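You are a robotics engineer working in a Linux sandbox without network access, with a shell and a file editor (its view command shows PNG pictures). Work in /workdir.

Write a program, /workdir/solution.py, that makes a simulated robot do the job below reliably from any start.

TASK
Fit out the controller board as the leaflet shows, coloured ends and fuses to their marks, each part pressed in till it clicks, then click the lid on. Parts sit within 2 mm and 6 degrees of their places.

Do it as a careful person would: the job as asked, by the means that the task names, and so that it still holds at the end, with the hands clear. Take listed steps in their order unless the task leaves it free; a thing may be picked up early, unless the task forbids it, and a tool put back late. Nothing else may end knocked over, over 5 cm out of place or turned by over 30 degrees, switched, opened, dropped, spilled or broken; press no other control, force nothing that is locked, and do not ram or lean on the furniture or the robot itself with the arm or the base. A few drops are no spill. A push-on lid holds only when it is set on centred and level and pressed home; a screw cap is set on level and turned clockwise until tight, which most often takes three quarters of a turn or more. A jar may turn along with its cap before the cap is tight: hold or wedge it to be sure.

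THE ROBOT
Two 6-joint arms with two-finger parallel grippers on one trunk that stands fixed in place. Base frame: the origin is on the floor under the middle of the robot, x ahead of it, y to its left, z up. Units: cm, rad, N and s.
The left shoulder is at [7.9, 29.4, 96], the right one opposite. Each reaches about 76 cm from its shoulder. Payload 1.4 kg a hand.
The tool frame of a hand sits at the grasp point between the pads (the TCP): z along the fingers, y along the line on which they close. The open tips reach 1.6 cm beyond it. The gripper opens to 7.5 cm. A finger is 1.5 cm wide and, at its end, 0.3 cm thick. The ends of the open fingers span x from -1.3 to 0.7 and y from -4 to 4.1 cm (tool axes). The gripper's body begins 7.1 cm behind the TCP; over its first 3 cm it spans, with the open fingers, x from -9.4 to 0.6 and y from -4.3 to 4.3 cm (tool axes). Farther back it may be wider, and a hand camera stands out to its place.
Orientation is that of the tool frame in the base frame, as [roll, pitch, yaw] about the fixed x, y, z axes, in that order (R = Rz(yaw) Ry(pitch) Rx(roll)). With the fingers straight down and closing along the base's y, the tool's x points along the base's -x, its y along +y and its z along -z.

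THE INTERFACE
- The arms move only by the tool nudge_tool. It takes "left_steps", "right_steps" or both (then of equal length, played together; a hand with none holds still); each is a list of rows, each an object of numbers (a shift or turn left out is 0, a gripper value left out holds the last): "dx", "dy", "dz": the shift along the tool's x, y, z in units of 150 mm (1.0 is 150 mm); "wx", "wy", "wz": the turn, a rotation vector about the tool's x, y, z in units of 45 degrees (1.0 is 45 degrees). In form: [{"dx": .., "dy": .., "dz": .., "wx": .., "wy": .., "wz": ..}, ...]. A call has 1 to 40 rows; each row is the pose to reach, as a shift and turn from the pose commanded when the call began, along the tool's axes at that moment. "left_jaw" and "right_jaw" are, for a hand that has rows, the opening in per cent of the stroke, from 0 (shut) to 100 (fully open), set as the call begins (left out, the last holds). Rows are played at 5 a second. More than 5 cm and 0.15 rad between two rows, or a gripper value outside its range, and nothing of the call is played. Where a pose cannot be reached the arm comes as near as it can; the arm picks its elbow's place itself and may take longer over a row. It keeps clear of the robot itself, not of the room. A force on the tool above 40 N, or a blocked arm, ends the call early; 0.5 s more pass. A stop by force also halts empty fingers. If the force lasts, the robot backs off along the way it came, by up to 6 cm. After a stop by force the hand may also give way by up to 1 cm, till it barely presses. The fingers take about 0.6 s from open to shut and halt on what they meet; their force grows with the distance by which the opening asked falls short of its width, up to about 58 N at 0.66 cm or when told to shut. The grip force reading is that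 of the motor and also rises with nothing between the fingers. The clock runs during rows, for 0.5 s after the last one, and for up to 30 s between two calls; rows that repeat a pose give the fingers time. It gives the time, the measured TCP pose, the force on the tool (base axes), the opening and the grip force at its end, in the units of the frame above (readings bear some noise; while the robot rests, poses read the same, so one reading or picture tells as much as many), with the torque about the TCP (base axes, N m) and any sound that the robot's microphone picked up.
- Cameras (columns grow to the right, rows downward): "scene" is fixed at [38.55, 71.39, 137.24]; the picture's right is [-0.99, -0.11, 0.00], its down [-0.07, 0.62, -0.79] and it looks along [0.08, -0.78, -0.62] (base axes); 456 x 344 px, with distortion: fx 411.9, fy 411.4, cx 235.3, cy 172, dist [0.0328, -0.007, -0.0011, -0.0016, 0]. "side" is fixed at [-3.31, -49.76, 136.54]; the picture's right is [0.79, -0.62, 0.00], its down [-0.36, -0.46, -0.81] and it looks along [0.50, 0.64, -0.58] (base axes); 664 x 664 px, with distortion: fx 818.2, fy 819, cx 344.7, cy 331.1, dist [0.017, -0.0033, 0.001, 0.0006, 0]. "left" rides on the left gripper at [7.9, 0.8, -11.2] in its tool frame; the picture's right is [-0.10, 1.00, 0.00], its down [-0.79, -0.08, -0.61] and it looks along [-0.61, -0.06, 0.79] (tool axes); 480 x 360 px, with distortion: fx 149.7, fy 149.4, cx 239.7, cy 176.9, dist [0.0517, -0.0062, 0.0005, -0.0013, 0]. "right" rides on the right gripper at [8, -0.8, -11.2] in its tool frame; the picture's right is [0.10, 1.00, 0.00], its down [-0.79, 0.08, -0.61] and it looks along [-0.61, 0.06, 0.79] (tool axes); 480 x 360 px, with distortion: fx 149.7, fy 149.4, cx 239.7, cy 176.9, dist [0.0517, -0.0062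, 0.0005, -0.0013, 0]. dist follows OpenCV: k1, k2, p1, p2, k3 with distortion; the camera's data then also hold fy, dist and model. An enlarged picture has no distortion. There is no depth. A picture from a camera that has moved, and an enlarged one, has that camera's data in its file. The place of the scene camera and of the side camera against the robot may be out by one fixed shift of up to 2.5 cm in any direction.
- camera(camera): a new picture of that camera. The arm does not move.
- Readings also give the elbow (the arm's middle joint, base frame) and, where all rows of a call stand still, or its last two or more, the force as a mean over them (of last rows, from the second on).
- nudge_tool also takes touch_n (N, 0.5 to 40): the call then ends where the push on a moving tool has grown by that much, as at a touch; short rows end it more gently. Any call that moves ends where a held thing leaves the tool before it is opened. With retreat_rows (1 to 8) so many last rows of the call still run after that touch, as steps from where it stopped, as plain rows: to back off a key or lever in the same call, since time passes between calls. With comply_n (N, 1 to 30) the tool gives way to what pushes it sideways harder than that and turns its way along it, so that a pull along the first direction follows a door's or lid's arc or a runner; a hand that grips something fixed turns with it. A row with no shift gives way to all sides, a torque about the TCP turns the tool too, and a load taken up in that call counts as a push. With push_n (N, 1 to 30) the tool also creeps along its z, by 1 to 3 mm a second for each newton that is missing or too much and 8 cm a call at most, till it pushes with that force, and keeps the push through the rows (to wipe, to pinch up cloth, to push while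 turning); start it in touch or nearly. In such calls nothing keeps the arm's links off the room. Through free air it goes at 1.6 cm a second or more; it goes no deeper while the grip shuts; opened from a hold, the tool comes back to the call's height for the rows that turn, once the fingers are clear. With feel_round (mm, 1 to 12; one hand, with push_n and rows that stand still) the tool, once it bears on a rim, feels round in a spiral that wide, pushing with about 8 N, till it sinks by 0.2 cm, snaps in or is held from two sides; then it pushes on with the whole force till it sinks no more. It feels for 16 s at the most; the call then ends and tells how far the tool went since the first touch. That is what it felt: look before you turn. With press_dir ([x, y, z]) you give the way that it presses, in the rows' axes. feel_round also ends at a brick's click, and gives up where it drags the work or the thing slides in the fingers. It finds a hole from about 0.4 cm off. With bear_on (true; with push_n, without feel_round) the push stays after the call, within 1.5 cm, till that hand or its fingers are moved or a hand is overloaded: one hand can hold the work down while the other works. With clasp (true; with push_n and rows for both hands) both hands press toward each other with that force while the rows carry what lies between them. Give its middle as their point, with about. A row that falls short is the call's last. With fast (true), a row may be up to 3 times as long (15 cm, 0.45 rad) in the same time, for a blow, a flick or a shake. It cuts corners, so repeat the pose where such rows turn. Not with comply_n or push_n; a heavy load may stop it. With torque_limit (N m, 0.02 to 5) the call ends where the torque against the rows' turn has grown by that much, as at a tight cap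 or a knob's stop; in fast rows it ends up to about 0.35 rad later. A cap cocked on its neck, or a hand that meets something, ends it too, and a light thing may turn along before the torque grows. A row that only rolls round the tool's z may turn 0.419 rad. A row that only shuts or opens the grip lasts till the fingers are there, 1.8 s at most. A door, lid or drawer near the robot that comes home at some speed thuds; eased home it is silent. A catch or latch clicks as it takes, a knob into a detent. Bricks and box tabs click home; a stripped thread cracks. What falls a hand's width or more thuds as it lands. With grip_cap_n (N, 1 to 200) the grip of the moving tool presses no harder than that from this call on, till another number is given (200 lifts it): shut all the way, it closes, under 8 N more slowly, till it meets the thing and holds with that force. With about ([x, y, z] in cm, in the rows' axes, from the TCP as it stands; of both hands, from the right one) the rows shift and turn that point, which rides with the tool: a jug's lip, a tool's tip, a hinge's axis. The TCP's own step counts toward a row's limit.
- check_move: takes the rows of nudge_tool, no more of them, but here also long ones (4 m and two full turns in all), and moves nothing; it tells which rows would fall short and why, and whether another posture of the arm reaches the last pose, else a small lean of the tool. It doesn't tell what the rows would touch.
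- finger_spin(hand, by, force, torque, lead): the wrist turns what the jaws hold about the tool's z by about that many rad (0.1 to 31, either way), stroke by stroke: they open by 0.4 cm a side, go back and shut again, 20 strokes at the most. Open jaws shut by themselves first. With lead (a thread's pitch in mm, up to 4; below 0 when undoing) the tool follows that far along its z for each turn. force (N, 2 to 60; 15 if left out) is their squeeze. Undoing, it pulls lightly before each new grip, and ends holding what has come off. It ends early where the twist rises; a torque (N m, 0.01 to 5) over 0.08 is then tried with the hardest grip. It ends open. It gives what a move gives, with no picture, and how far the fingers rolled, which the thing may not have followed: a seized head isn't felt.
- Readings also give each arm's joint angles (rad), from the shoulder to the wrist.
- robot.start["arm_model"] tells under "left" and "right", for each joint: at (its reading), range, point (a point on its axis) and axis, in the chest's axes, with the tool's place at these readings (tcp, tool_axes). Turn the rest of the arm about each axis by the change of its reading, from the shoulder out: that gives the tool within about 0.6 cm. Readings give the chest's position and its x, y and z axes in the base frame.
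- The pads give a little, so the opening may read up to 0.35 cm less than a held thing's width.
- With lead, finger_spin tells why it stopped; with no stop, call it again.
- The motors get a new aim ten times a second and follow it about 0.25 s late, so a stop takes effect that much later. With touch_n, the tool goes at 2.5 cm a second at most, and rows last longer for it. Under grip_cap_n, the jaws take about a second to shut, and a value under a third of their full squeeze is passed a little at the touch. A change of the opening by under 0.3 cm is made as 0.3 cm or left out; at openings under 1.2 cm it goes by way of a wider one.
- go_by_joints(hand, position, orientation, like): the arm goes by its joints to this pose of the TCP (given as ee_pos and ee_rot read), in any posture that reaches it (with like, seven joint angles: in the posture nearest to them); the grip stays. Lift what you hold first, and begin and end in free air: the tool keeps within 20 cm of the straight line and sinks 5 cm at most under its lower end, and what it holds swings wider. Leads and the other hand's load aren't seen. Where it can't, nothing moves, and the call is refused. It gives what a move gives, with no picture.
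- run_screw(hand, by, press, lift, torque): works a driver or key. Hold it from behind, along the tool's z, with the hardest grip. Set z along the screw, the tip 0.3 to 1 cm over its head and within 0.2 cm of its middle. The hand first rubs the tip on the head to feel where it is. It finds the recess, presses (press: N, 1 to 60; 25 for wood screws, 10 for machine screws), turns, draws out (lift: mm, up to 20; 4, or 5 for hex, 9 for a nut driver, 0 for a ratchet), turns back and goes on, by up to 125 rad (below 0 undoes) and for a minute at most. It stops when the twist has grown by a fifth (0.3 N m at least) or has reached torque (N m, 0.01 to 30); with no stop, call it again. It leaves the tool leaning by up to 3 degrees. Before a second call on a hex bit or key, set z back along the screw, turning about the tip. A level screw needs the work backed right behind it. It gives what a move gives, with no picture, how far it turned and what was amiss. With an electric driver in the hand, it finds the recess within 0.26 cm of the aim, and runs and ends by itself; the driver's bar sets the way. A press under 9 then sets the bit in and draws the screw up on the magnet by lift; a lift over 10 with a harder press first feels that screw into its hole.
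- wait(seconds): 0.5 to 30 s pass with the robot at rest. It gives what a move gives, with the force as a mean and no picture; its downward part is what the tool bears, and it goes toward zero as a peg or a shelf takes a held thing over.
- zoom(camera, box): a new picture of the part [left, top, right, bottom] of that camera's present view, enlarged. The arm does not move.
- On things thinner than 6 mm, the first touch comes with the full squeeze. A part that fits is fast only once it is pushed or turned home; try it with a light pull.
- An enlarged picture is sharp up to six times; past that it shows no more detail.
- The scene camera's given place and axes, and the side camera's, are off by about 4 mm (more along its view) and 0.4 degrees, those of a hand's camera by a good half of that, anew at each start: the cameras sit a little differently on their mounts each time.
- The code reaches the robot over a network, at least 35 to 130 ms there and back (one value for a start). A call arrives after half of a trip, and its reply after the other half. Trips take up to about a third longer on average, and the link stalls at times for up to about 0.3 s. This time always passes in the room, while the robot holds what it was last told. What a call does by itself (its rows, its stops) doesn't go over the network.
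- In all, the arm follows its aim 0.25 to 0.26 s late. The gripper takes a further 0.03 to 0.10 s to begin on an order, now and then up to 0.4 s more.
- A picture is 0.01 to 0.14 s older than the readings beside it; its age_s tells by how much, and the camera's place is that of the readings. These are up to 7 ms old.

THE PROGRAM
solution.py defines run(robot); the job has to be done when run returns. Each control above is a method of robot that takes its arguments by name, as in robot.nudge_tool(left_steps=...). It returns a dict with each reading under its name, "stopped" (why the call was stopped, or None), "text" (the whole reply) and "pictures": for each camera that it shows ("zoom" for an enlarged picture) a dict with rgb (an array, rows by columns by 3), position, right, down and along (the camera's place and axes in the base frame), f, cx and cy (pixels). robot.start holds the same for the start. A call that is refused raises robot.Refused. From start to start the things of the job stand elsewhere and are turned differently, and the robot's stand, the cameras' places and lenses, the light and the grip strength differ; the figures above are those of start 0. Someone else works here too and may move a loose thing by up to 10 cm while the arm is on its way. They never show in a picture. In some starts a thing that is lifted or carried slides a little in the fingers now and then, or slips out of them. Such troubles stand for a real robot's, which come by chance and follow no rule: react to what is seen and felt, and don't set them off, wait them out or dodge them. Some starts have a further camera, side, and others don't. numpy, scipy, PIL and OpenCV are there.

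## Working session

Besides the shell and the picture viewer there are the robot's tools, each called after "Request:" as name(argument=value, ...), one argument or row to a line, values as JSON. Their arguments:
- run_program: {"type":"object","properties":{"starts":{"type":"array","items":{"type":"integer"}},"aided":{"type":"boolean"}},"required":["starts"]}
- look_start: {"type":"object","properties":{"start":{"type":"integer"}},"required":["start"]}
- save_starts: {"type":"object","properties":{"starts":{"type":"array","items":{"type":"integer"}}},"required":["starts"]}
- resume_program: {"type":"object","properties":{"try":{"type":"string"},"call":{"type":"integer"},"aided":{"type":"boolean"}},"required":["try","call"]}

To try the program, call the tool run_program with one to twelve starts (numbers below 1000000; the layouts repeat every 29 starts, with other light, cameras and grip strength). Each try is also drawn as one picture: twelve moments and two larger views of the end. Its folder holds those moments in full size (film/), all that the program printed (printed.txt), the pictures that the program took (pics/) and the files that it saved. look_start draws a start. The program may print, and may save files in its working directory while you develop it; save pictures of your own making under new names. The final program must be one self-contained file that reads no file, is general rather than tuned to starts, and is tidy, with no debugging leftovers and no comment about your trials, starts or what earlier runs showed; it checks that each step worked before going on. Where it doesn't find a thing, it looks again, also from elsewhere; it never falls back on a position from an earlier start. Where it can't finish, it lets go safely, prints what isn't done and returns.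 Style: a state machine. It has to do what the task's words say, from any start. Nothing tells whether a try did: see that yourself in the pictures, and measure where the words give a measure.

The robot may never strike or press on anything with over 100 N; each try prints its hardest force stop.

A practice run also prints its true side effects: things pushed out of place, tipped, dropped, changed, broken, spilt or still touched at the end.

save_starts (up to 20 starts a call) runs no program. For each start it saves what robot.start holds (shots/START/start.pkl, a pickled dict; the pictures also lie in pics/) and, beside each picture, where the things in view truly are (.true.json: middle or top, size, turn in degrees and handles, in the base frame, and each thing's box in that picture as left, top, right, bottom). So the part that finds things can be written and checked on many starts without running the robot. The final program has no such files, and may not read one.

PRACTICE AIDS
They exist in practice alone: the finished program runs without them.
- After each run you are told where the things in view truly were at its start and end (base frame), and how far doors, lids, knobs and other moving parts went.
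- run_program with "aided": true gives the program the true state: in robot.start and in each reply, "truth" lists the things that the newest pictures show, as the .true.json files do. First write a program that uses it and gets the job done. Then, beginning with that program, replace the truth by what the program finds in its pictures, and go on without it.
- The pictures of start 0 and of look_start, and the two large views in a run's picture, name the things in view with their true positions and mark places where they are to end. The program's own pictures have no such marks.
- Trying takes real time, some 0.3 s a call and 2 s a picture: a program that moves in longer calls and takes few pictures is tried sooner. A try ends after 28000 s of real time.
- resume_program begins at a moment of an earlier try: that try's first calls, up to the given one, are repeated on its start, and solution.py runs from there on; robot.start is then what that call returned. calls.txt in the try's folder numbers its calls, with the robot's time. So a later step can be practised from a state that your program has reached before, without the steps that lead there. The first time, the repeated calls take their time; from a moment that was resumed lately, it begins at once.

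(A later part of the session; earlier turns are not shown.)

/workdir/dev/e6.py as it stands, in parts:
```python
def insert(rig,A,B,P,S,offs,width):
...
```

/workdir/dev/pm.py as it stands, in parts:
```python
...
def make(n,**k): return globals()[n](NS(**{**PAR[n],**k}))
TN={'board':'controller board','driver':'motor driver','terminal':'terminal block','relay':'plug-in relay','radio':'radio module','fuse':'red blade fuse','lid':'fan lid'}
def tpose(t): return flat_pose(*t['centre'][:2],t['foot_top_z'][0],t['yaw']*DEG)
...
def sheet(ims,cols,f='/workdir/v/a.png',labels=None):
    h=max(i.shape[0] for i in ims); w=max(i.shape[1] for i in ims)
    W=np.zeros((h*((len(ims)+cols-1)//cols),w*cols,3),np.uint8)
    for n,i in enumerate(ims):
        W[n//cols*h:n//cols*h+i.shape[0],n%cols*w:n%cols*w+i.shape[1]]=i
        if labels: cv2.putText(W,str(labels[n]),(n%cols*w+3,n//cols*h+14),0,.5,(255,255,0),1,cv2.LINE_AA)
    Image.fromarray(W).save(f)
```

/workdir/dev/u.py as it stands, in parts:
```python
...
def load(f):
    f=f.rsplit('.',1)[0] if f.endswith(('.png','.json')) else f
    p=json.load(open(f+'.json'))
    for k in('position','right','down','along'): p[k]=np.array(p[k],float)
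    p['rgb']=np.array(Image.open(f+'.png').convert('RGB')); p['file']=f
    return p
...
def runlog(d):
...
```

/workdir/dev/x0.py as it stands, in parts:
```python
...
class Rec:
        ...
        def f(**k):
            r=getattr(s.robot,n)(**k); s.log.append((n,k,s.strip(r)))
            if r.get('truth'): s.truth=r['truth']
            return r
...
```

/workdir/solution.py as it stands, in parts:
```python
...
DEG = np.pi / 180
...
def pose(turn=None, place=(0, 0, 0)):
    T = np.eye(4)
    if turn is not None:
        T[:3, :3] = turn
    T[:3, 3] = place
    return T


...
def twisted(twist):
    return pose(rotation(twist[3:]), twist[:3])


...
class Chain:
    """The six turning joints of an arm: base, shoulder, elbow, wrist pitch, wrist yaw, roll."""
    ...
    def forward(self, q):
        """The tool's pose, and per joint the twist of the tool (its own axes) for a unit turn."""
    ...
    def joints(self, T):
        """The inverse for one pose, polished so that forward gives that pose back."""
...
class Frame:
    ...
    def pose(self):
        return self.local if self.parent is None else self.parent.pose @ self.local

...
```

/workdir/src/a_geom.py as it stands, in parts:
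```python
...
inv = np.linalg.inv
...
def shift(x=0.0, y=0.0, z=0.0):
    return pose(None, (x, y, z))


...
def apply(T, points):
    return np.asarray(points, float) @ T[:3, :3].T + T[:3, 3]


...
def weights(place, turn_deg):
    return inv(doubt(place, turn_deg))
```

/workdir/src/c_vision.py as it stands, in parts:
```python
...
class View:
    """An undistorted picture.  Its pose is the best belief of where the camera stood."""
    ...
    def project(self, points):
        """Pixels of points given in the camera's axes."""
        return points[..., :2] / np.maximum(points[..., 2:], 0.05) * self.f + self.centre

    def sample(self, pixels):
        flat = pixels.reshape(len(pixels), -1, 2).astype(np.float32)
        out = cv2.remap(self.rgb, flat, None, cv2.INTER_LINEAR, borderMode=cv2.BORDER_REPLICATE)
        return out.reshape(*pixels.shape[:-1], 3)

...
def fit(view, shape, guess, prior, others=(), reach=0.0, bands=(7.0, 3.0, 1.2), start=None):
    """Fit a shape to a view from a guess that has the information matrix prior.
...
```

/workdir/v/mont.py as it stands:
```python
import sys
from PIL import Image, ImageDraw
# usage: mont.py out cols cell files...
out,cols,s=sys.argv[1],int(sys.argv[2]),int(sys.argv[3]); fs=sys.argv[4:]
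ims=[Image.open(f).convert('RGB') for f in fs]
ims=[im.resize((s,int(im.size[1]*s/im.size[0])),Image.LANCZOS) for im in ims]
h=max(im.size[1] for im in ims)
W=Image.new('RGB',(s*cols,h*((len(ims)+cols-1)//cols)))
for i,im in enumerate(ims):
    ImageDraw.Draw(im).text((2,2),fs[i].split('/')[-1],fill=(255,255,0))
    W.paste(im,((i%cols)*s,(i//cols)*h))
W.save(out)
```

```bash
cd /workdir && for s in 3 12 13; do grep -v -e "^\.\.\." -e '^$' -e " pick 0.[4-9]" -e hover -e h0.80 -e relax runs/009_start$s/printed.txt | sed 's/lag \[[^]]*\]//; s/  */ /g' | cut -c1-170; done
```

```text
fingers 0.8938053097345132 101 [-0.00 -0.23 0.01 | -0.2 -0.1 0.1]
board 0.84 388 [-0.51 -0.27 0.01] [ 0.26 -0.07 -0.08 -1.02 1.77 -0.67]
board 0.77 427 [-0.5 -0.29 -0.02] [ 0.18 -0.11 -0.07 -0.9 1.95 -1.29]
motor driver (0, 0.15, 2.15) 90 30
 grip 1.41 34.9 
 held 0.63 175 [-0.00 -0.12 0.31 | -1.3 0.7 0.0] 1.41 
 offset (0.1, 0)
 #27 h0.30 b0.74 p0.54 [ 0.03 -0.07 0.25 | -0.0 -0.2 -0.2] F [-5.7 1.7 1.9] inhand [ 0.01 -0.13 0.30 | -1.4 0.2 -0.1] 
 #29 touch b0.74 p0.55 [ 0.10 0.06 -0.12 | 0.0 0.1 -0.2] F [-4.29 2.12 2.15] inhand [ 0.02 -0.13 0.31 | -1.4 0.2 -0.2] 
 #31 down b0.74 p0.57 [ 0.05 0.01 -0.48 | 0.0 0.0 -0.1] F [-0.72 0.3 7.9 ] inhand [ 0.02 -0.13 0.31 | -1.3 0.1 -0.1] 
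 offset (0.2, 0)
 #35 h0.30 b0.75 p0.60 [ 0.22 0.11 0.34 | -0.1 0.1 0.0] F [1. 0.1 1.3] inhand [ 0.01 -0.14 0.31 | -1.4 0.2 -0.2] 
 #37 touch b0.74 p0.60 [ 0.05 -0.07 -0.24 | -0.2 0.2 0.0] F [0.38 0.22 2.83] inhand [ 0.01 -0.14 0.31 | -1.4 0.2 -0.3] 
 #39 down b0.73 p0.56 [ 0.06 -0.02 -0.47 | 0.1 0.0 0.3] F [-5.64 1.89 6.58] inhand [ 0.02 -0.14 0.32 | -1.3 -0.0 -0.1] 
 offset (0, 0.1)
 #43 h0.30 b0.73 p0.52 [-0.08 -0.02 0.21 | 0.1 0.2 -0.1] F [ 0.7 -0.8 2.7] inhand [ 0.01 -0.14 0.31 | -1.3 0.3 -0.1] 
 #45 touch b0.73 p0.54 [-0.03 0.05 -0.10 | -0.2 -0.0 -0.1] F [-6.94 2.16 3.92] inhand [ 0.01 -0.14 0.31 | -1.5 0.2 -0.1] 
 #47 down b0.73 p0.62 [ 0.02 -0.01 -0.46 | -0.5 -0.2 -0.2] F [-6.72 1.89 5.76] inhand [ 0.02 -0.14 0.31 | -1.5 0.1 -0.2] 
 offset (0, 0.2)
 #51 h0.30 b0.75 p0.57 [ 0.14 0.37 0.45 | 0.3 -0.3 -0.1] F [-1. 0.4 2.2] inhand [ 0.01 -0.15 0.32 | -1.4 0.2 -0.1] 
 #53 touch b0.73 p0.52 [ 0.06 0.26 0.00 | 0.4 -0.3 0.0] F [-0.65 -1.3 5.77] inhand [ 0.01 -0.15 0.32 | -1.4 0.2 -0.0] 
 #55 down b0.72 p0.50 [ 0.10 0.47 -0.02 | 0.8 -0.5 0.1] F [-4.4 -0.01 12.95] inhand [ 0.01 -0.15 0.32 | -1.4 0.2 -0.0] 
 offset (0, 0)
 #59 h0.30 b0.74 p0.60 [-0.07 0.05 0.42 | 0.0 0.1 -0.0] F [-0.2 1.1 2.6] inhand [ 0.02 -0.14 0.31 | -1.4 0.0 -0.2] 
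 #61 touch b0.74 p0.53 [ 0.06 -0.08 -0.23 | 0.2 0.1 -0.1] F [-3.05 1.26 2.1 ] inhand [ 0.01 -0.13 0.32 | -1.2 0.2 -0.2] 
 #63 down b0.74 p0.61 [ 0.06 -0.02 -0.47 | 0.4 -0.0 -0.0] F [-4.25 1.92 7.15] inhand [ 0.02 -0.13 0.32 | -1.1 0.0 -0.1] 
 #65 down b0.73 p0.60 [ 0.06 0.01 -0.48 | 0.5 -0.1 -0.0] F [-3.35 0.88 11.96] inhand [ 0.02 -0.13 0.32 | -1.1 0.0 -0.1] 
 #67 down b0.74 p0.59 [ 0.06 0.01 -0.50 | 0.4 -0.1 -0.0] F [-7.14 1.59 18.83] inhand [ 0.02 -0.14 0.32 | -1.1 -0.0 -0.1] 
 #69 down b0.73 p0.54 [ 0.04 -0.01 -0.59 | 0.3 -0.2 -0.1] F [-9.81 2.16 22.72] inhand [ 0.02 -0.14 0.32 | -1.5 -0.2 -0.2] heard: snap
 #74 up b0.77 p0.68 [ 0.08 -0.07 -0.55 | -0.5 -1.7 0.4] F [ 0. 0.4 -2.7] inhand [-17.41 -5.43 -86.94 |-150.5 2.9 3.1] 
motor driver (0, 0.2, 2.4) 90 30
 grip 0.99 36.1 
 held 0.59 140 [-0.01 -0.03 0.23 | -0.9 0.2 0.0] 0.99 
 offset (0, 0)
 #93 h0.30 b0.72 p0.56 [-0.11 0.24 0.41 | 0.3 0.1 -0.0] F [-4.8 2.3 1. ] inhand [ 0.01 -0.04 0.23 | -0.9 -0.4 -0.5] 
 #95 touch b0.75 p0.55 [-0.01 -0.01 -0.14 | 0.0 -0.5 0.3] F [-0.08 0.2 3.14] inhand [ 0.02 -0.05 0.24 | -1.0 -0.7 -0.4] 
 #97 down b0.75 p0.58 [ 0.05 -0.04 -0.45 | -0.1 -0.7 0.2] F [-5.73 2.66 5.97] inhand [ 0.03 -0.07 0.24 | -1.1 -0.8 -0.4] 
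 #99 down b0.75 p0.54 [ 0.06 -0.05 -0.46 | -0.0 -0.8 0.1] F [-3.29 1.28 10.41] inhand [ 0.03 -0.08 0.25 | -1.2 -0.9 -0.5] 
 #101 down b0.74 p0.55 [ 0.05 -0.05 -0.47 | 0.0 -0.5 0.1] F [-4.87 1.62 17.5 ] inhand [ 0.03 -0.09 0.25 | -1.3 -0.9 -0.5] 
 #103 down b0.74 p0.51 [ 0.02 -0.07 -0.57 | -0.0 -0.2 0.1] F [-7.01 1.66 22.43] inhand [ 0.03 -0.09 0.25 | -1.4 -0.9 -0.5] heard: snap
 #108 up b0.73 p0.63 [ 0.02 -0.06 -0.57 | -0.8 -0.5 0.3] F [-0.9 -1. -2.8] inhand [-14.27 -5.56 -86.78 |-150.8 3.3 1.5] 
motor driver (0, 0.3, 2.45) 0 30
 MOVED [-0.13 -6.70 0.00 | 0.0 0.0 2.0]
 grip 1.9 35.5 
 held 0.63 81 [ 0.22 0.26 0.14 | 0.3 -1.6 -0.3] 1.9 
 offset (0, 0)
 #128 h0.30 b0.73 p0.79 [-0.05 0.27 0.53 | 0.6 -1.4 0.6] F [ 1.7 -0.6 0.9] inhand [ 0.26 0.26 0.16 | 0.6 -4.0 -0.3] 
 #130 touch b0.71 p0.85 [ 0.03 0.17 -0.03 | 0.3 -0.2 0.5] F [-6.92 1.86 2.21] inhand [ 0.23 0.28 0.18 | 1.1 -4.2 0.0] 
 #132 down b0.70 p0.87 [ 0.01 0.18 -0.01 | 0.7 -0.6 0.9] F [0.79 0.07 7.45] inhand [ 0.21 0.30 0.19 | 1.6 -4.6 0.5] 
 #134 down b0.72 p0.80 [ 0.00 0.20 -0.01 | 1.2 -0.9 1.4] F [ 2.9 0.39 12.18] inhand [ 0.20 0.31 0.20 | 2.0 -4.7 0.9] 
 #136 down b0.75 p0.79 [-0.00 0.20 -0.01 | 1.4 -0.9 1.6] F [ 1.4 1.54 16.58] inhand [ 0.19 0.32 0.22 | 2.2 -4.6 1.2] 
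 #138 down b0.74 p0.79 [-0.01 0.21 -0.01 | 1.7 -0.8 2.0] F [-5.88 3.52 18.98] inhand [ 0.18 0.33 0.22 | 2.6 -4.4 1.6] 
 #140 down b0.73 p0.81 [-0.02 0.22 -0.02 | 2.2 -1.3 2.1] F [-2.54 3.48 22.41] inhand [ 0.18 0.35 0.24 | 3.1 -4.9 1.6] 
 #142 down b0.70 p0.74 [-0.05 0.21 -0.06 | 3.0 -1.8 2.0] F [-2.82 3.94 24.89] inhand [ 0.19 0.37 0.27 | 3.9 -5.3 1.5] 
 #147 up b0.81 p0.77 [-0.25 0.06 -0.11 | 1.8 -3.3 0.8] F [-0.2 -0.1 -3. ] inhand [-5.81 11.56 -87.30 |-105.2 110.3 -26.8] 
fingers 0.9009009009009009 100 [-0.29 -0.27 -0.51 | -0.1 -0.1 -0.0]
board 0.84 379 [-0.34 -0.05 -0. ] [ 0.05 -0.06 -0.02 -0.68 0.49 -0.07]
board 0.77 441 [-0.24 -0.02 0. ] [-0.06 -0.15 0.09 -0.62 0.37 -0.51]
red blade fuse (0, 0, 1.85) 90 10
 pick 0.18 9 [ 0.21 -0.19 0.56 | -0.5 -0.7 -0.1]
 grip 1.06 32.7 
 held 0.07 4 [ 0.00 0.27 -0.68 | 0.7 -0.0 0.0] 0.0 
 offset (0.2, 0)
 #27 h0.30 b0.73 p0.02 [ 0.09 0.06 0.20 | 0.2 0.4 0.1] F [-4.3 1.1 1.2] inhand [-0.23 0.32 -0.67 | 1.0 0.5 0.2] 
 #29 touch b0.70 p0.16 [ 0.21 -0.06 -0.22 | 0.2 -0.0 0.1] F [ 0.61 -0.32 1.71] inhand [-0.23 0.32 -0.67 | 1.0 0.5 0.2] 
 #31 down b0.71 p0.03 [ 0.22 -0.08 -0.74 | 0.1 -0.1 0.1] F [-0.75 0.05 2.09] inhand [-0.23 0.32 -0.67 | 1.0 0.5 0.2] 
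 offset (0, 0.2)
 #35 h0.30 b0.73 p0.70 [-0.06 0.35 0.40 | -0.3 2.1 1.3] F [-1.9 2.3 1.2] inhand [-0.34 0.30 -0.67 | 0.7 1.3 0.6] 
 #37 touch b0.73 p0.18 [ 0.08 0.04 -0.24 | -0.3 -0.0 -0.3] F [ 4.14 -0.98 -0.94] inhand [-0.34 0.30 -0.67 | 0.7 1.3 0.6] 
 #39 down b0.70 p0.18 [ 0.12 0.32 -0.37 | 0.5 -0.1 -0.4] F [-0.1 -0.5 2.49] inhand [-0.34 0.30 -0.67 | 0.7 1.3 0.6] 
 offset (0, 0)
 #43 h0.30 b0.70 p0.58 [-0.12 -0.04 0.29 | -0.1 0.0 0.2] F [ 4.8 -1.3 -1.3] inhand [-0.39 0.38 -0.62 | -0.7 1.5 0.6] 
 #45 touch b0.69 p0.27 [-0.08 -0.06 -0.26 | -0.0 0.0 0.1] F [-4.4 1.35 1.43] inhand [-0.39 0.38 -0.62 | -0.7 1.5 0.6] 
 #47 down b0.71 p0.21 [-0.07 -0.03 -0.61 | 0.1 0.1 0.1] F [-0.01 0.8 2.2 ] inhand [-0.39 0.38 -0.62 | -0.7 1.5 0.6] 
 #49 down b0.70 p0.15 [-0.05 -0.03 -0.93 | 0.0 0.0 0.1] F [-1.15 0.24 2.4 ] inhand [-0.39 0.38 -0.62 | -0.7 1.5 0.6] 
 #51 down b0.72 p0.00 [-0.05 -0.05 -1.23 | 0.2 0.1 0.1] F [-0.11 0.46 2.39] inhand [-0.39 0.38 -0.62 | -0.7 1.5 0.6] 
 #53 down b0.70 p0.00 [-0.05 -0.02 -1.49 | 0.2 0.1 0.1] F [-1.04 0.36 2.12] inhand [-0.39 0.38 -0.62 | -0.7 1.5 0.6] 
 #55 down b0.69 p0.00 [-0.07 -0.12 -1.76 | -0.0 0.1 0.1] F [-3.27 1.42 4.8 ] inhand [-0.39 0.38 -0.62 | -0.7 1.5 0.6] 
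 #57 down b0.70 p0.00 [-0.06 -0.11 -1.78 | -0.0 0.1 0.1] F [-1.65 0.48 11.08] inhand [-0.39 0.38 -0.62 | -0.7 1.5 0.6] 
 #62 up b0.79 p0.73 [ 0.02 -0.19 -1.71 | -0.1 -0.1 -0.0] F [ 0.7 0.2 -3.3] inhand [-21.99 -28.64 -77.51 |-170.1 -3.5 -0.1] 
blue blade fuse (0, 0, 1.85) 0 10
 grip 0.43 36.7 
 held 0.83 40 [-0.17 -0.04 0.04 | -1.2 0.7 -0.1] 0.43 
 offset (0, 0)
 #81 h0.30 b0.80 p0.73 [-0.24 0.01 0.14 | -0.1 0.3 0.4] F [-5.3 1.8 2. ] inhand [-0.19 -0.01 0.06 | -0.9 0.8 0.6] 
 #83 touch b0.76 p0.78 [-0.22 0.02 -0.03 | -0.0 0.3 0.3] F [0.13 0.11 8. ] inhand [-0.19 -0.00 0.07 | -0.8 0.8 0.7] 
 #85 down b0.80 p0.72 [-0.16 0.02 -0.28 | 0.1 0.1 0.3] F [-1.05 0.45 13.79] inhand [-0.20 -0.00 0.08 | -0.6 0.7 0.6] 
 #87 down b0.76 p0.70 [-0.19 0.02 -0.55 | 0.0 0.0 0.2] F [-0.61 0.43 10.99] inhand [-0.20 -0.01 0.09 | -0.7 0.6 0.5] heard: snap
 #92 up b0.82 p0.85 [-0.18 0.00 -0.48 | -0.3 -0.2 -0.7] F [ 0.6 -0.7 -2.6] inhand [-28.34 18.62 -78.69 |-125.0 119.3 -10.3] 
terminal block (0, 0, 1.9) 90 15
 grip 1.98 35.0 
 held 0.72 132 [ 0.01 -0.03 0.13 | -0.5 -0.2 -0.1] 1.98 
 offset (0.2, 0)
 #111 h0.30 b0.72 p0.92 [ 0.13 -0.10 0.18 | -0.1 -0.2 0.1] F [0.1 0.2 2.5] inhand [ 0.01 -0.05 0.13 | -0.4 -0.3 -0.1] 
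 #113 touch b0.72 p0.96 [ 0.05 -0.05 -0.19 | 0.3 0.3 0.0] F [-1.06 1.14 3.02] inhand [ 0.01 -0.04 0.14 | -0.0 -0.2 -0.1] 
 #115 down b0.71 p0.94 [ 0.03 0.01 -0.64 | 0.6 0.5 0.1] F [0.3 0.57 2.43] inhand [ 0.01 -0.04 0.15 | 0.2 -0.2 -0.1] 
 offset (0, 0.2)
 #119 h0.30 b0.76 p0.72 [-0.03 0.08 0.16 | -0.2 -0.1 -0.0] F [0.7 0.2 2.2] inhand [ 0.01 -0.05 0.15 | -0.0 -0.3 -0.2] 
 #121 touch b0.72 p0.94 [-0.03 0.04 -0.28 | -0.2 0.0 0.2] F [-0.14 -0.29 3.12] inhand [ 0.01 -0.04 0.15 | 0.2 -0.2 -0.2] 
 #123 down b0.70 p0.92 [-0.03 0.03 -0.69 | -0.1 -0.0 0.2] F [-0.31 -0.06 2.7 ] inhand [ 0.01 -0.04 0.15 | 0.3 -0.2 -0.3] 
 offset (0, 0)
 #127 h0.30 b0.75 p0.91 [-0.05 -0.11 0.16 | -0.9 -0.1 0.1] F [0.5 0. 2.3] inhand [ 0.01 -0.06 0.14 | -0.5 -0.3 -0.4] 
 #129 touch b0.71 p0.95 [-0.03 -0.04 -0.29 | 0.5 -0.2 0.0] F [0.7 0.41 1.38] inhand [ 0.01 -0.05 0.15 | -0.1 -0.4 -0.5] 
 #131 down b0.67 p0.96 [-0.02 -0.01 -0.69 | 0.8 -0.3 -0.3] F [-0.11 0.78 2.46] inhand [ 0.02 -0.04 0.15 | 0.1 -0.5 -0.6] 
 #133 down b0.69 p0.96 [-0.00 0.03 -0.76 | 1.0 -0.4 -0.4] F [-1.49 1.01 7.94] inhand [ 0.02 -0.04 0.15 | 0.3 -0.6 -0.8] 
 #135 down b0.68 p0.94 [ 0.02 0.06 -0.85 | 1.3 -0.5 -0.4] F [-3.66 1.57 17.63] inhand [ 0.02 -0.03 0.14 | 0.6 -0.6 -0.8] 
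 #137 down b0.67 p0.94 [ 0.02 0.08 -0.86 | 1.5 -0.6 -0.5] F [-4.15 1.76 23.71] inhand [ 0.02 -0.02 0.14 | 0.8 -0.7 -0.9] 
 #139 down b0.68 p0.94 [ 0.04 0.15 -0.92 | 1.6 -0.8 -0.8] F [-5.43 1.66 29. ] inhand [ 0.03 -0.01 0.14 | 0.9 -0.9 -1.1] 
 #144 up b0.77 p0.99 [-0.02 0.03 -0.83 | 1.0 -0.5 -0.3] F [ 4.2 -1.9 -1.8] inhand [-22.14 -17.69 -79.67 |-164.0 -3.3 0.3] 
terminal block (0, -0.11, 1.9) 0 15
 grip 1.32 39.7 
 held 0.91 155 [ 0.12 -0.02 0.22 | -0.5 -0.4 -0.3] 1.32 
 offset (0, 0)
 #163 h0.30 b0.83 p0.84 [-0.19 0.02 0.17 | -0.1 0.4 0.1] F [-3.3 1.1 1.3] inhand [ 0.10 -0.00 0.23 | 0.1 -0.4 -0.1] 
 #165 touch b0.83 p0.79 [-0.06 -0.05 -0.31 | -0.2 -0.2 -0.0] F [-0.48 0.08 2.08] inhand [ 0.11 -0.01 0.23 | -0.2 -0.5 -0.1] 
 #167 down b0.83 p0.81 [-0.05 -0.04 -0.73 | -0.2 -0.2 0.1] F [-1.29 0.7 2.03] inhand [ 0.11 -0.01 0.23 | -0.1 -0.4 0.1] 
 #169 down b0.81 p0.81 [-0.03 -0.04 -0.76 | -0.2 -0.2 0.1] F [-3.38 1.71 10.22] inhand [ 0.11 -0.01 0.23 | -0.2 -0.4 0.1] 
 #171 down b0.82 p0.80 [-0.02 -0.04 -0.78 | -0.3 -0.2 0.1] F [-2.51 1.18 18.3 ] inhand [ 0.11 -0.01 0.23 | -0.2 -0.4 0.0] 
 #173 down b0.83 p0.79 [-0.02 -0.04 -0.78 | -0.5 -0.3 0.0] F [-1.93 0.73 26.29] inhand [ 0.11 -0.02 0.23 | -0.4 -0.5 -0.1] 
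 #175 down b0.80 p0.83 [ 0.02 -0.02 -0.82 | -0.4 -0.3 -0.0] F [-2.81 0.79 28.2 ] inhand [ 0.11 -0.01 0.23 | -0.3 -0.5 -0.2] 
 #180 up b0.84 p0.93 [-0.09 -0.06 -0.65 | -0.4 -0.1 0.1] F [ 1.5 -0.8 -2.2] inhand [-17.51 18.49 -79.80 |-122.0 117.2 -15.5] 
fingers 0.7339449541284404 80 [-0.09 0.21 -0.29 | -0.3 0.0 0.1]
board 0.83 369 [0.79 0.32 0.01] [-0.14 0.13 0.06 1.61 -1.44 -0.51]
board 0.80 459 [ 0.83 0.32 -0.06] [-0.23 0.07 0.09 1.57 -1.46 -1.4 ]
plug-in relay (0, 0, 2.0) 90 25
 grip 1.73 35.8 
 held 0.76 65 [-0.00 0.19 0.33 | 0.1 -0.1 0.2] 1.73 
 offset (0.2, 0)
 #27 h0.30 b0.67 p0.83 [ 0.15 -0.10 0.24 | -0.5 -0.5 0.2] F [-0.2 0.2 2.7] inhand [ 0.01 0.19 0.33 | -0.3 -0.3 -0.1] 
 #29 touch b0.68 p0.78 [ 0.02 0.02 -0.02 | 0.2 0.4 0.3] F [-1.42 0.83 7.88] inhand [ 0.01 0.19 0.33 | -0.4 -0.3 0.0] 
 #31 down b0.69 p0.83 [ 0.01 0.07 -0.09 | 0.2 0.4 0.1] F [-5.11 2. 16.77] inhand [ 0.01 0.20 0.32 | -0.4 -0.3 -0.1] 
 offset (0, 0.2)
 #35 h0.30 b0.67 p0.59 [-0.05 0.21 0.33 | 0.2 -0.1 -0.0] F [-0.5 -0.7 2.2] inhand [ 0.01 0.20 0.33 | -0.5 -0.3 -0.1] 
 #37 touch b0.68 p0.87 [-0.03 0.29 0.05 | 0.2 -0.0 -0.1] F [-5.35 2.13 7.12] inhand [ 0.01 0.20 0.32 | -0.4 -0.3 -0.2] 
 #39 down b0.68 p0.86 [ 0.00 0.41 0.02 | 0.4 -0.2 -0.2] F [-7.44 2.38 20.06] inhand [ 0.02 0.20 0.32 | -0.4 -0.5 -0.3] 
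 offset (0, 0)
 #43 h0.30 b0.67 p0.78 [ 0.10 0.22 0.46 | 0.3 0.1 -0.3] F [-3.8 1.5 1.8] inhand [ 0.01 0.20 0.33 | -0.2 -0.3 -0.2] 
 #45 touch b0.67 p0.81 [ 0.02 0.06 0.02 | -0.0 0.1 -0.2] F [-0.92 0.46 7.22] inhand [ 0.01 0.19 0.33 | -0.4 -0.4 -0.2] 
 #47 down b0.68 p0.83 [ 0.01 0.12 -0.06 | 0.0 0.0 -0.2] F [-5.65 1.8 19.94] inhand [ 0.01 0.19 0.33 | -0.5 -0.4 -0.2] 
 #49 down b0.67 p0.85 [ 0.01 0.10 -0.11 | -0.1 0.1 -0.0] F [-11.14 3.28 28.3 ] inhand [ 0.01 0.19 0.33 | -0.5 -0.4 0.0] 
 #54 up b0.72 p0.12 [-0.00 0.05 -0.07 | -0.4 0.1 -0.2] F [ 0.5 0.8 -2.5] inhand [-19.82 -6.53 -83.54 |-155.4 -1.8 -0.6] 
radio module (0, 0.1, 2.05) 90 15
 grip 1.69 31.9 
 held 0.73 213 [-0.01 -0.06 0.01 | -0.0 0.5 0.1] 1.69 
 offset (0.2, 0)
 #73 h0.30 b0.74 p0.76 [ 0.10 -0.15 0.25 | -0.2 0.2 0.1] F [-3.5 1.1 2.5] inhand [-0.01 -0.06 0.00 | 0.2 0.6 0.2] 
 #75 touch b0.74 p0.77 [ 0.09 -0.16 -0.11 | -0.3 0.2 0.0] F [ 1.86 -1.03 5.96] inhand [-0.01 -0.06 0.00 | 0.2 0.6 0.2] 
 #77 down b0.76 p0.76 [ 0.09 -0.13 -0.14 | -0.3 0.3 0.1] F [-3.38 1.48 14.18] inhand [-0.02 -0.06 0.00 | 0.1 0.6 0.2] 
 offset (0, 0.2)
 #81 h0.30 b0.69 p0.80 [ 0.13 0.20 0.34 | 0.1 -0.1 0.4] F [-0.3 -0.4 2.2] inhand [-0.02 -0.06 0.00 | -0.0 0.6 0.2] 
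 #83 touch b0.72 p0.74 [-0.00 0.16 -0.13 | -0.1 -0.0 -0.2] F [-2.46 0.63 5.25] inhand [-0.01 -0.05 -0.00 | 0.1 0.6 0.1] 
 #85 down b0.75 p0.74 [ 0.00 0.19 -0.21 | 0.1 -0.1 -0.3] F [-1.4 0.04 12.48] inhand [-0.00 -0.05 -0.01 | 0.2 0.5 0.1] 
 offset (0, 0)
 #89 h0.30 b0.66 p0.80 [ 0.02 0.16 0.25 | 0.2 -0.1 0.1] F [ 0.7 -0.3 3.4] inhand [-0.00 -0.04 -0.01 | 0.2 0.4 0.1] 
 #91 touch b0.74 p0.72 [ 0.02 -0.01 -0.09 | 0.2 -0.1 -0.2] F [-0.16 1.01 4.93] inhand [ 0.00 -0.04 -0.02 | 0.2 0.3 -0.1] 
 #93 down b0.75 p0.75 [ 0.01 0.04 -0.26 | 0.3 -0.2 -0.2] F [-1.01 0.8 11.47] inhand [ 0.00 -0.04 -0.02 | 0.2 0.3 -0.1] 
 #95 down b0.74 p0.78 [ 0.01 0.07 -0.44 | 0.2 0.3 0.1] F [-1.45 1.67 15.28] inhand [-0.01 -0.05 -0.01 | -0.1 0.6 0.2] 
 #97 down b0.77 p0.76 [ 0.01 0.09 -0.71 | 0.2 0.3 0.0] F [-1.92 1.29 16.64] inhand [-0.02 -0.06 -0.00 | -0.1 0.7 0.2] heard: snap
 #102 up b0.76 p0.87 [-0.03 -0.03 -0.59 | -1.0 0.2 0.0] F [ 0.6 0. -3.2] inhand [-15.13 -21.28 -80.56 |-166.0 -0.9 -0.5] 
motor driver (0, 0, 1.7) 0 15
 grip 1.94 36.3 
 held 0.62 80 [-0.19 -0.00 0.04 | -0.1 0.1 0.2] 1.94 
 offset (0, 0)
 #121 h0.30 b0.74 p0.81 [ 0.00 -0.11 0.28 | 0.4 0.0 0.1] F [-2. 0.3 0.8] inhand [-0.19 -0.01 0.05 | 0.0 0.1 0.2] 
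 #123 touch b0.74 p0.73 [-0.09 -0.13 -0.09 | 0.3 0.3 0.4] F [-3.83 0.05 1.91] inhand [-0.20 0.00 0.05 | 0.3 0.2 0.4] 
 #125 down b0.72 p0.80 [-0.00 -0.02 -0.49 | 0.2 0.1 0.2] F [-1.03 -0.01 2.15] inhand [-0.20 -0.00 0.05 | 0.2 0.1 0.4] 
 #127 down b0.73 p0.86 [-0.00 -0.02 -0.51 | 0.3 0.1 0.3] F [-1.83 0.09 6.05] inhand [-0.20 0.00 0.05 | 0.3 0.2 0.5] 
 #129 down b0.71 p0.84 [ 0.01 -0.01 -0.53 | 0.3 0.1 0.2] F [-3.45 0.54 11.43] inhand [-0.19 0.00 0.04 | 0.2 0.2 0.4] 
 #131 down b0.72 p0.83 [ 0.03 0.02 -0.55 | 0.5 0.1 0.2] F [-3.08 0.65 15.77] inhand [-0.19 0.01 0.04 | 0.3 0.2 0.4] 
 #133 down b0.70 p0.86 [ 0.03 0.02 -0.63 | 0.6 0.0 0.2] F [ 0.67 0.14 19.33] inhand [-0.19 0.01 0.05 | 0.4 0.2 0.4] heard: snap
 #138 up b0.81 p0.82 [-0.03 0.01 -0.55 | -0.2 -0.2 -0.4] F [ 0.4 -0.4 -2.9] inhand [-27.14 21.09 -82.49 |-120.5 118.4 -15.6] 
```

```bash
cd /workdir && python3 - <<'E'
import pickle
for run,name,rng in(('13','plug-in relay',range(26,56)),('12','terminal block',range(128,182))):
    s,log=pickle.load(open(f'/workdir/runs/009_start{run}/rec.pkl','rb'))
    print([(i+1,n,r.get('heard')) for i,(n,k,r) in enumerate(log) if r.get('heard') or 'heard' in r['text']])
    for i in rng:
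        if i<len(log) and log[i][0]=='zoom': print(i+1,[(t['centre'],t['foot_top_z'],t['yaw'],t.get('tilt')) for t in log[i][2]['truth'] if t['name']==name and t['centre'][1]>10])
E
ls runs/009_start13/pics/*.png | sed -n '17,32p' | tr '\n' ' '; python3 v/mont.py v/c.png 3 480 $(ls runs/009_start13/pics/*.png | sed -n '18p;27,31p')
```

```text
[(96, 'nudge_tool', 'snap'), (132, 'nudge_tool', 'snap')]
27 [([41.9, 19.7, 77.4], [76.0, 78.8], -91.0, 0)]
29 [([42.0, 19.8, 77.1], [75.7, 78.6], -91.0, 1)]
31 [([42.0, 19.8, 77.1], [75.6, 78.5], -91.0, 1)]
33 [([42.1, 19.7, 77.9], [76.5, 79.3], -91.0, 0)]
35 [([42.2, 19.9, 77.5], [76.0, 78.9], -91.0, 1)]
37 [([42.2, 19.8, 77.2], [75.8, 78.6], -91.0, 1)]
39 [([42.3, 19.8, 77.2], [75.8, 78.6], -91.0, 1)]
41 [([41.9, 19.9, 77.8], [76.4, 79.2], -91.0, 0)]
43 [([42.2, 19.7, 77.6], [76.2, 79.0], -91.0, 1)]
45 [([42.0, 19.8, 77.2], [75.8, 78.6], -91.0, 1)]
47 [([42.1, 19.8, 77.1], [75.7, 78.5], -91.0, 1)]
49 [([42.0, 19.8, 77.1], [75.7, 78.5], -91.0, 1)]
51 [([42.0, 19.8, 77.1], [75.7, 78.5], -91.0, 1)]
54 [([40.0, 19.8, 76.3], [75.0, 77.7], -91.0, 100)]
[(86, 'nudge_tool', 'snap'), (142, 'nudge_tool', 'snap')]
129 [([38.0, 22.0, 76.6], [75.6, 77.7], -92.0, 1)]
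131 [([38.0, 22.0, 76.2], [75.2, 77.3], -92.0, 1)]
133 [([38.0, 22.0, 76.2], [75.1, 77.2], -92.0, 1)]
135 [([38.0, 22.0, 76.1], [75.0, 77.2], -92.0, 1)]
137 [([38.0, 22.0, 76.1], [75.0, 77.2], -92.0, 1)]
139 [([38.1, 22.0, 76.1], [75.0, 77.1], -92.0, 1)]
141 [([38.1, 22.0, 76.1], [75.0, 77.2], -92.0, 0)]
144 [([38.1, 22.0, 76.1], [75.0, 77.1], -92.0, 0)]
147 [([38.1, 22.0, 76.1], [75.0, 77.1], -92.0, 0)]
148 [([38.1, 22.0, 76.1], [75.0, 77.1], -92.0, 0)]
150 [([38.1, 22.0, 76.1], [75.0, 77.1], -92.0, 0)]
152 [([38.1, 22.0, 76.1], [75.0, 77.1], -92.0, 0)]
154 [([38.1, 22.0, 76.1], [75.0, 77.1], -92.0, 0)]
157 [([38.1, 22.0, 76.1], [75.0, 77.1], -92.0, 0)]
159 [([38.1, 22.0, 76.1], [75.0, 77.1], -92.0, 0), ([37.8, 18.2, 79.8], [78.8, 80.9], -92.0, 1)]
161 [([38.1, 22.0, 76.1], [75.0, 77.1], -92.0, 0), ([37.8, 18.6, 77.5], [76.4, 78.5], -92.0, 1)]
163 [([38.1, 22.0, 76.1], [75.0, 77.1], -92.0, 0), ([38.0, 18.6, 77.1], [76.0, 78.2], -92.0, 0)]
165 [([38.1, 22.0, 76.1], [75.0, 77.1], -92.0, 0), ([37.9, 18.4, 76.6], [75.6, 77.7], -92.0, 0)]
167 [([38.1, 22.0, 76.1], [75.0, 77.1], -92.0, 0), ([37.9, 18.4, 76.2], [75.1, 77.2], -92.0, 0)]
169 [([38.1, 22.0, 76.1], [75.0, 77.1], -92.0, 0), ([37.9, 18.4, 76.2], [75.1, 77.2], -92.0, 0)]
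171 [([38.1, 22.0, 76.1], [75.0, 77.1], -92.0, 0), ([37.9, 18.4, 76.2], [75.1, 77.2], -92.0, 0)]
173 [([38.1, 22.0, 76.1], [75.0, 77.1], -92.0, 0), ([37.9, 18.4, 76.2], [75.1, 77.2], -92.0, 0)]
175 [([38.1, 22.0, 76.1], [75.0, 77.1], -92.0, 0), ([37.9, 18.4, 76.2], [75.1, 77.2], -92.0, 0)]
177 [([38.1, 22.0, 76.1], [75.0, 77.1], -92.0, 0), ([37.9, 18.4, 76.2], [75.1, 77.2], -92.0, 0)]
180 [([38.1, 22.0, 76.1], [75.0, 77.1], -92.0, 0), ([37.9, 18.4, 76.2], [75.1, 77.2], -92.0, 0)]
runs/009_start13/pics/031_zoom.png runs/009_start13/pics/034_zoom.png runs/009_start13/pics/036_zoom.png runs/009_start13/pics/038_zoom.png runs/009_start13/pics/041_zoom.png runs/009_start13/pics/043_zoom.png runs/009_start13/pics/045_zoom.png runs/009_start13/pics/048_zoom.png runs/009_start13/pics/050_zoom.png runs/009_start13/pics/052_zoom.png runs/009_start13/pics/055_zoom.png runs/009_start13/pics/057_zoom.png runs/009_start13/pics/059_zoom.png runs/009_start13/pics/063_zoom.png runs/009_start13/pics/067_zoom.png runs/009_start13/pics/068_zoom.png 
```

View /workdir/v/c.png

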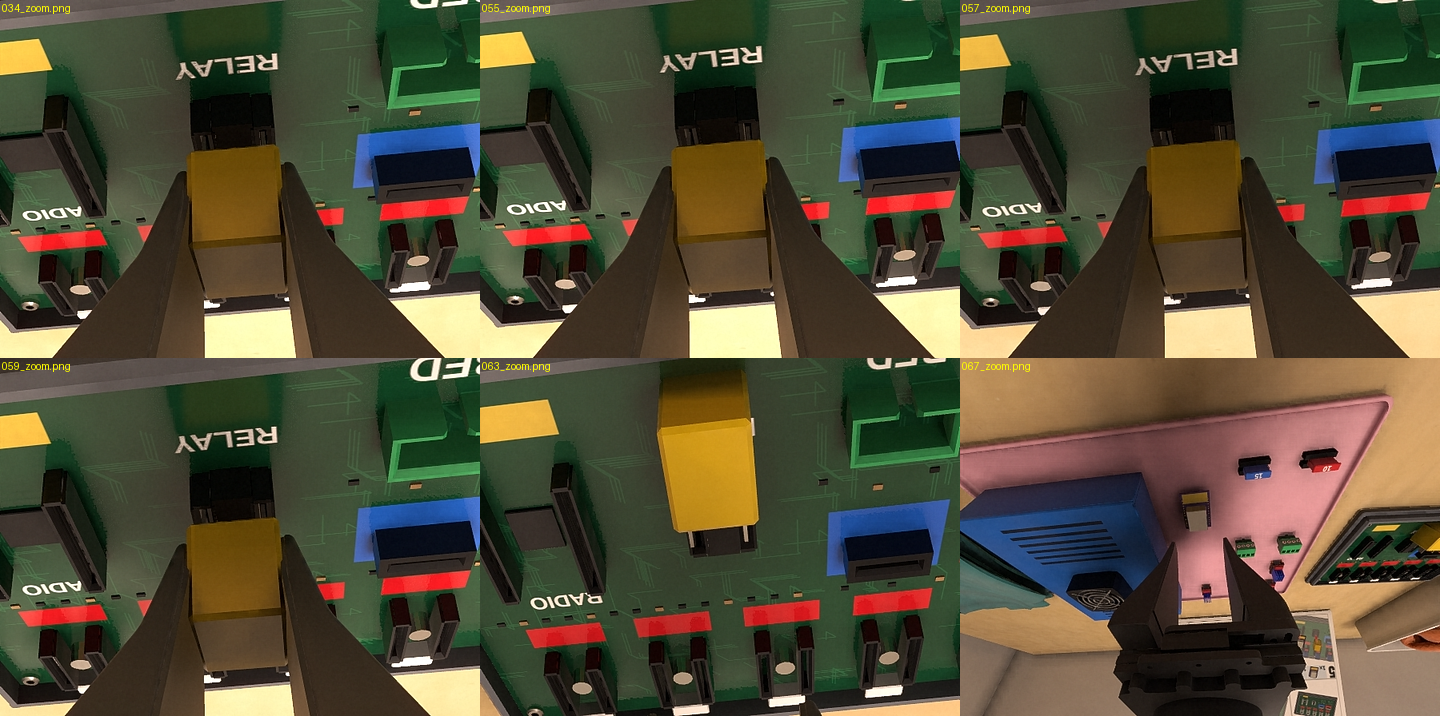

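```bash
cd /workdir && cat > v/t12.py <<'E'
import sys; sys.path.insert(0,'/workdir/dev')
from ba import *
S=make('relay'); ims=[]
def rect(v,T,o,a,b,n=(300,150)):
    X=np.array(o)+(np.arange(n[0])[None,:,None]-n[0]/2)/100*np.array(a)+(np.arange(n[1])[:,None,None]-n[1]/2)/100*np.array(b)
    im=np.clip(255*(v.sample(v.project(apply(T,X)))/200)**.55,0,255).astype(np.uint8).copy(); im[n[1]//2%50::50,::5]=(0,255,255); im[::5,::50]=(0,255,255); return im
for r in ['005_start26','005_start3','005_start6']:
    log,start,pics=runlog('runs/'+r)
    t=[t for t in start['truth'] if t['name']==TN['relay']][0]
    for k,p in enumerate([p for p in pics if p['tag']==TN['relay']][:3]):
        v=View(p); G=inv(v.pose)@tpose(t)
        T=max((fit(v,S,shift(dx,dy)@G,weights(1,4),(),1.5,(10,7,4,2,1.2)) for dx in(-2,0,2) for dy in(-2,0,2)),key=lambda f:f.count).T
        ims.append(rect(v,T,(0,-.8,.5),(1,0,0),(0,0,-1)) if k==0 else rect(v,T,(.6,0,.5),(0,1,0),(0,0,-1)))
log,start,pics=runlog('runs/004_start12'); B=make('board'); t=[t for t in start['truth'] if t['name']==TN['board']][0]
for p in [pics[i] for i in(1,2,5)]:
    v=View(p); G=inv(v.pose)@tpose(t); f=max((fit(v,B,shift(dx,dy)@G,weights(1,3),(),3,(10,7,5,3,1.2)) for dx in(-2,0,2) for dy in(-2,0,2)),key=lambda f:f.count); print(f.share)
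    ims.append(rect(v,f.T,(1.4,-2.2,1.8),(1,0,0),(0,-1,0),(300,300)))
sheet(ims,3)
E
python3 v/t12.py; python3 v/mont.py v/c.png 4 300 runs/003_start2/pics/*zoom.png
```

```text
0.7354368932038835
0.7101947308132875
0.8032786885245902
```

View /workdir/v/a.png

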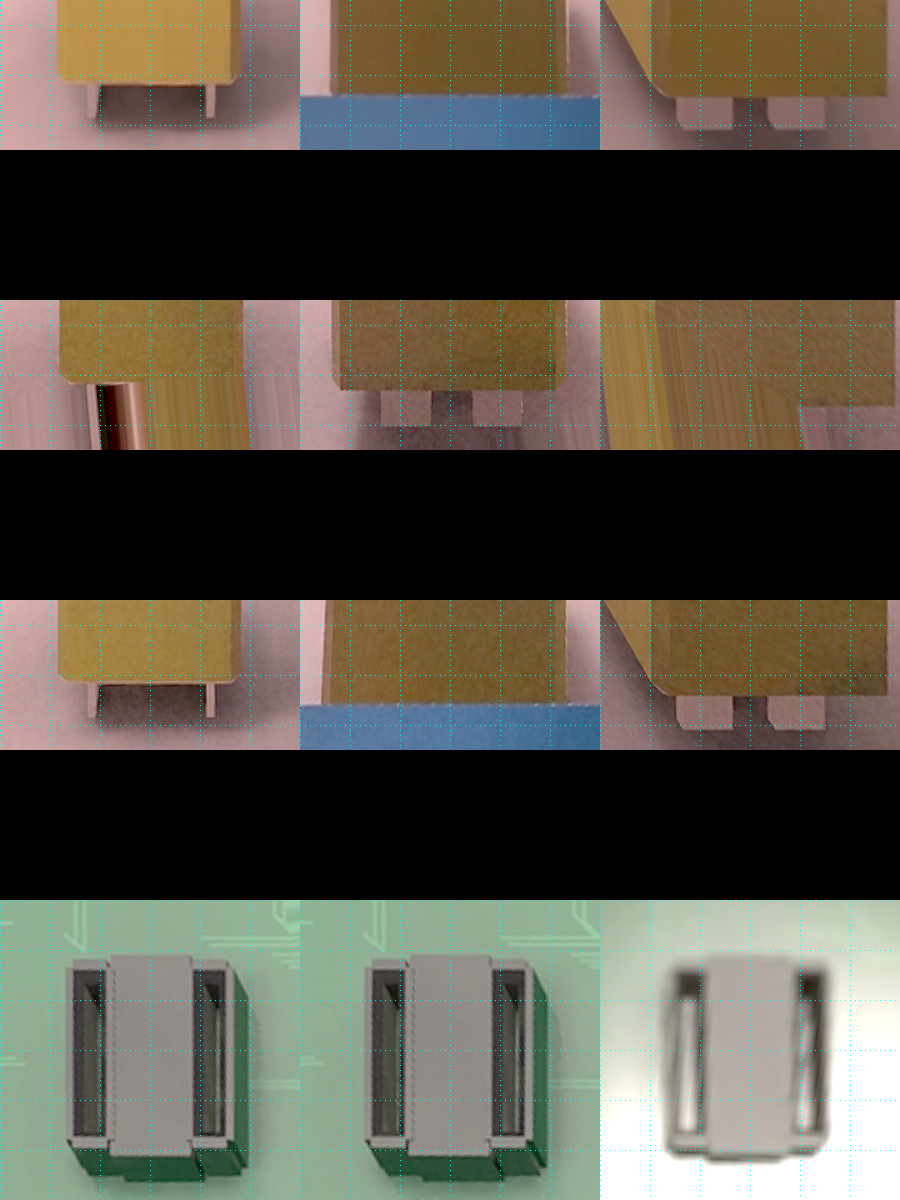

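```bash
cd /workdir && cat > v/t13.py <<'E'
import sys; sys.path.insert(0,'/workdir')
from solution import *
def TT(r,h): return pose(Rotation.from_euler('xyz',r[h+'_ee_rot']).as_matrix(),r[h+'_ee_pos'])
for run in('009_start3','009_start12','009_start13'):
    start,log=pickle.load(open(f'runs/{run}/rec.pkl','rb')); h='left'; C=TT(start,h); ch=Chain(start,h); L=[];Tq=[];Fz=[]
    for n,k,r in log:
        if n=='nudge_tool' and h+'_steps' in k:
            row=k[h+'_steps'][-1]; C=C@twisted(np.array([row.get(a,0) for a in('dx','dy','dz','wx','wy','wz')])*np.r_[15,15,15,[np.pi/4]*3]); M=TT(r,h)
            q=ch.joints(M); J=ch.forward(q)[1]; R=M[:3,:3]
            if h+'_mean force' in r:
                W=np.r_[R.T@np.array(r[h+'_mean force']),100*R.T@np.array(r[h+'_torque'])]
                L.append(ch.joints(C)-q); Tq.append(-J.T@W/100); Fz.append(r[h+'_mean force'][2])
    L=np.array(L);Tq=np.array(Tq); print(run)
    for j in range(6):
        a=np.polyfit(Tq[:,j],L[:,j],1); print(j,'K %.1f off %.2f deg  res %.2f deg  tq range %.2f %.2f'%(1/a[0],a[1]/DEG,np.std(L[:,j]-np.polyval(a,Tq[:,j]))/DEG,Tq[:,j].min(),Tq[:,j].max()),' K2 %.1f'%np.polyfit(L[:,j],Tq[:,j],1)[0])
E
python3 v/t13.py
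```

```text
009_start3
0 K 876.5 off 0.05 deg  res 0.09 deg  tq range -0.62 1.17  K2 76.0
1 K 493.4 off 0.33 deg  res 0.65 deg  tq range -1.20 10.70  K2 125.0
2 K 339.0 off -0.26 deg  res 1.18 deg  tq range -2.48 4.97  K2 25.4
3 K -254.4 off -0.53 deg  res 1.00 deg  tq range -2.45 1.63  K2 -11.3
4 K 32.3 off -0.05 deg  res 0.41 deg  tq range -0.19 0.50  K2 11.1
5 K 37.0 off -0.07 deg  res 0.33 deg  tq range -0.36 0.38  K2 13.2
009_start12
0 K 177.2 off -0.01 deg  res 0.07 deg  tq range -0.23 0.28  K2 50.6
1 K 432.9 off 0.15 deg  res 0.21 deg  tq range -1.03 8.45  K2 310.1
2 K 511.2 off -0.01 deg  res 0.19 deg  tq range -2.40 4.11  K2 215.3
3 K -8437.7 off -0.53 deg  res 0.67 deg  tq range -1.95 1.08  K2 -0.3
4 K 26.9 off 0.00 deg  res 0.36 deg  tq range -0.15 0.23  K2 4.1
5 K 33.9 off -0.06 deg  res 0.32 deg  tq range -0.29 0.24  K2 6.1
009_start13
0 K 91159.4 off -0.01 deg  res 0.08 deg  tq range -0.26 0.54  K2 0.2
1 K 388.4 off 0.07 deg  res 0.21 deg  tq range -1.18 7.84  K2 292.6
2 K 689.9 off 0.13 deg  res 0.28 deg  tq range -2.60 4.41  K2 120.7
3 K -622.0 off -0.65 deg  res 0.64 deg  tq range -2.11 1.15  K2 -7.7
4 K -363.8 off -0.20 deg  res 0.30 deg  tq range -0.23 0.14  K2 -0.7
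5 K 27.8 off -0.11 deg  res 0.33 deg  tq range -0.28 0.36  K2 12.2
```

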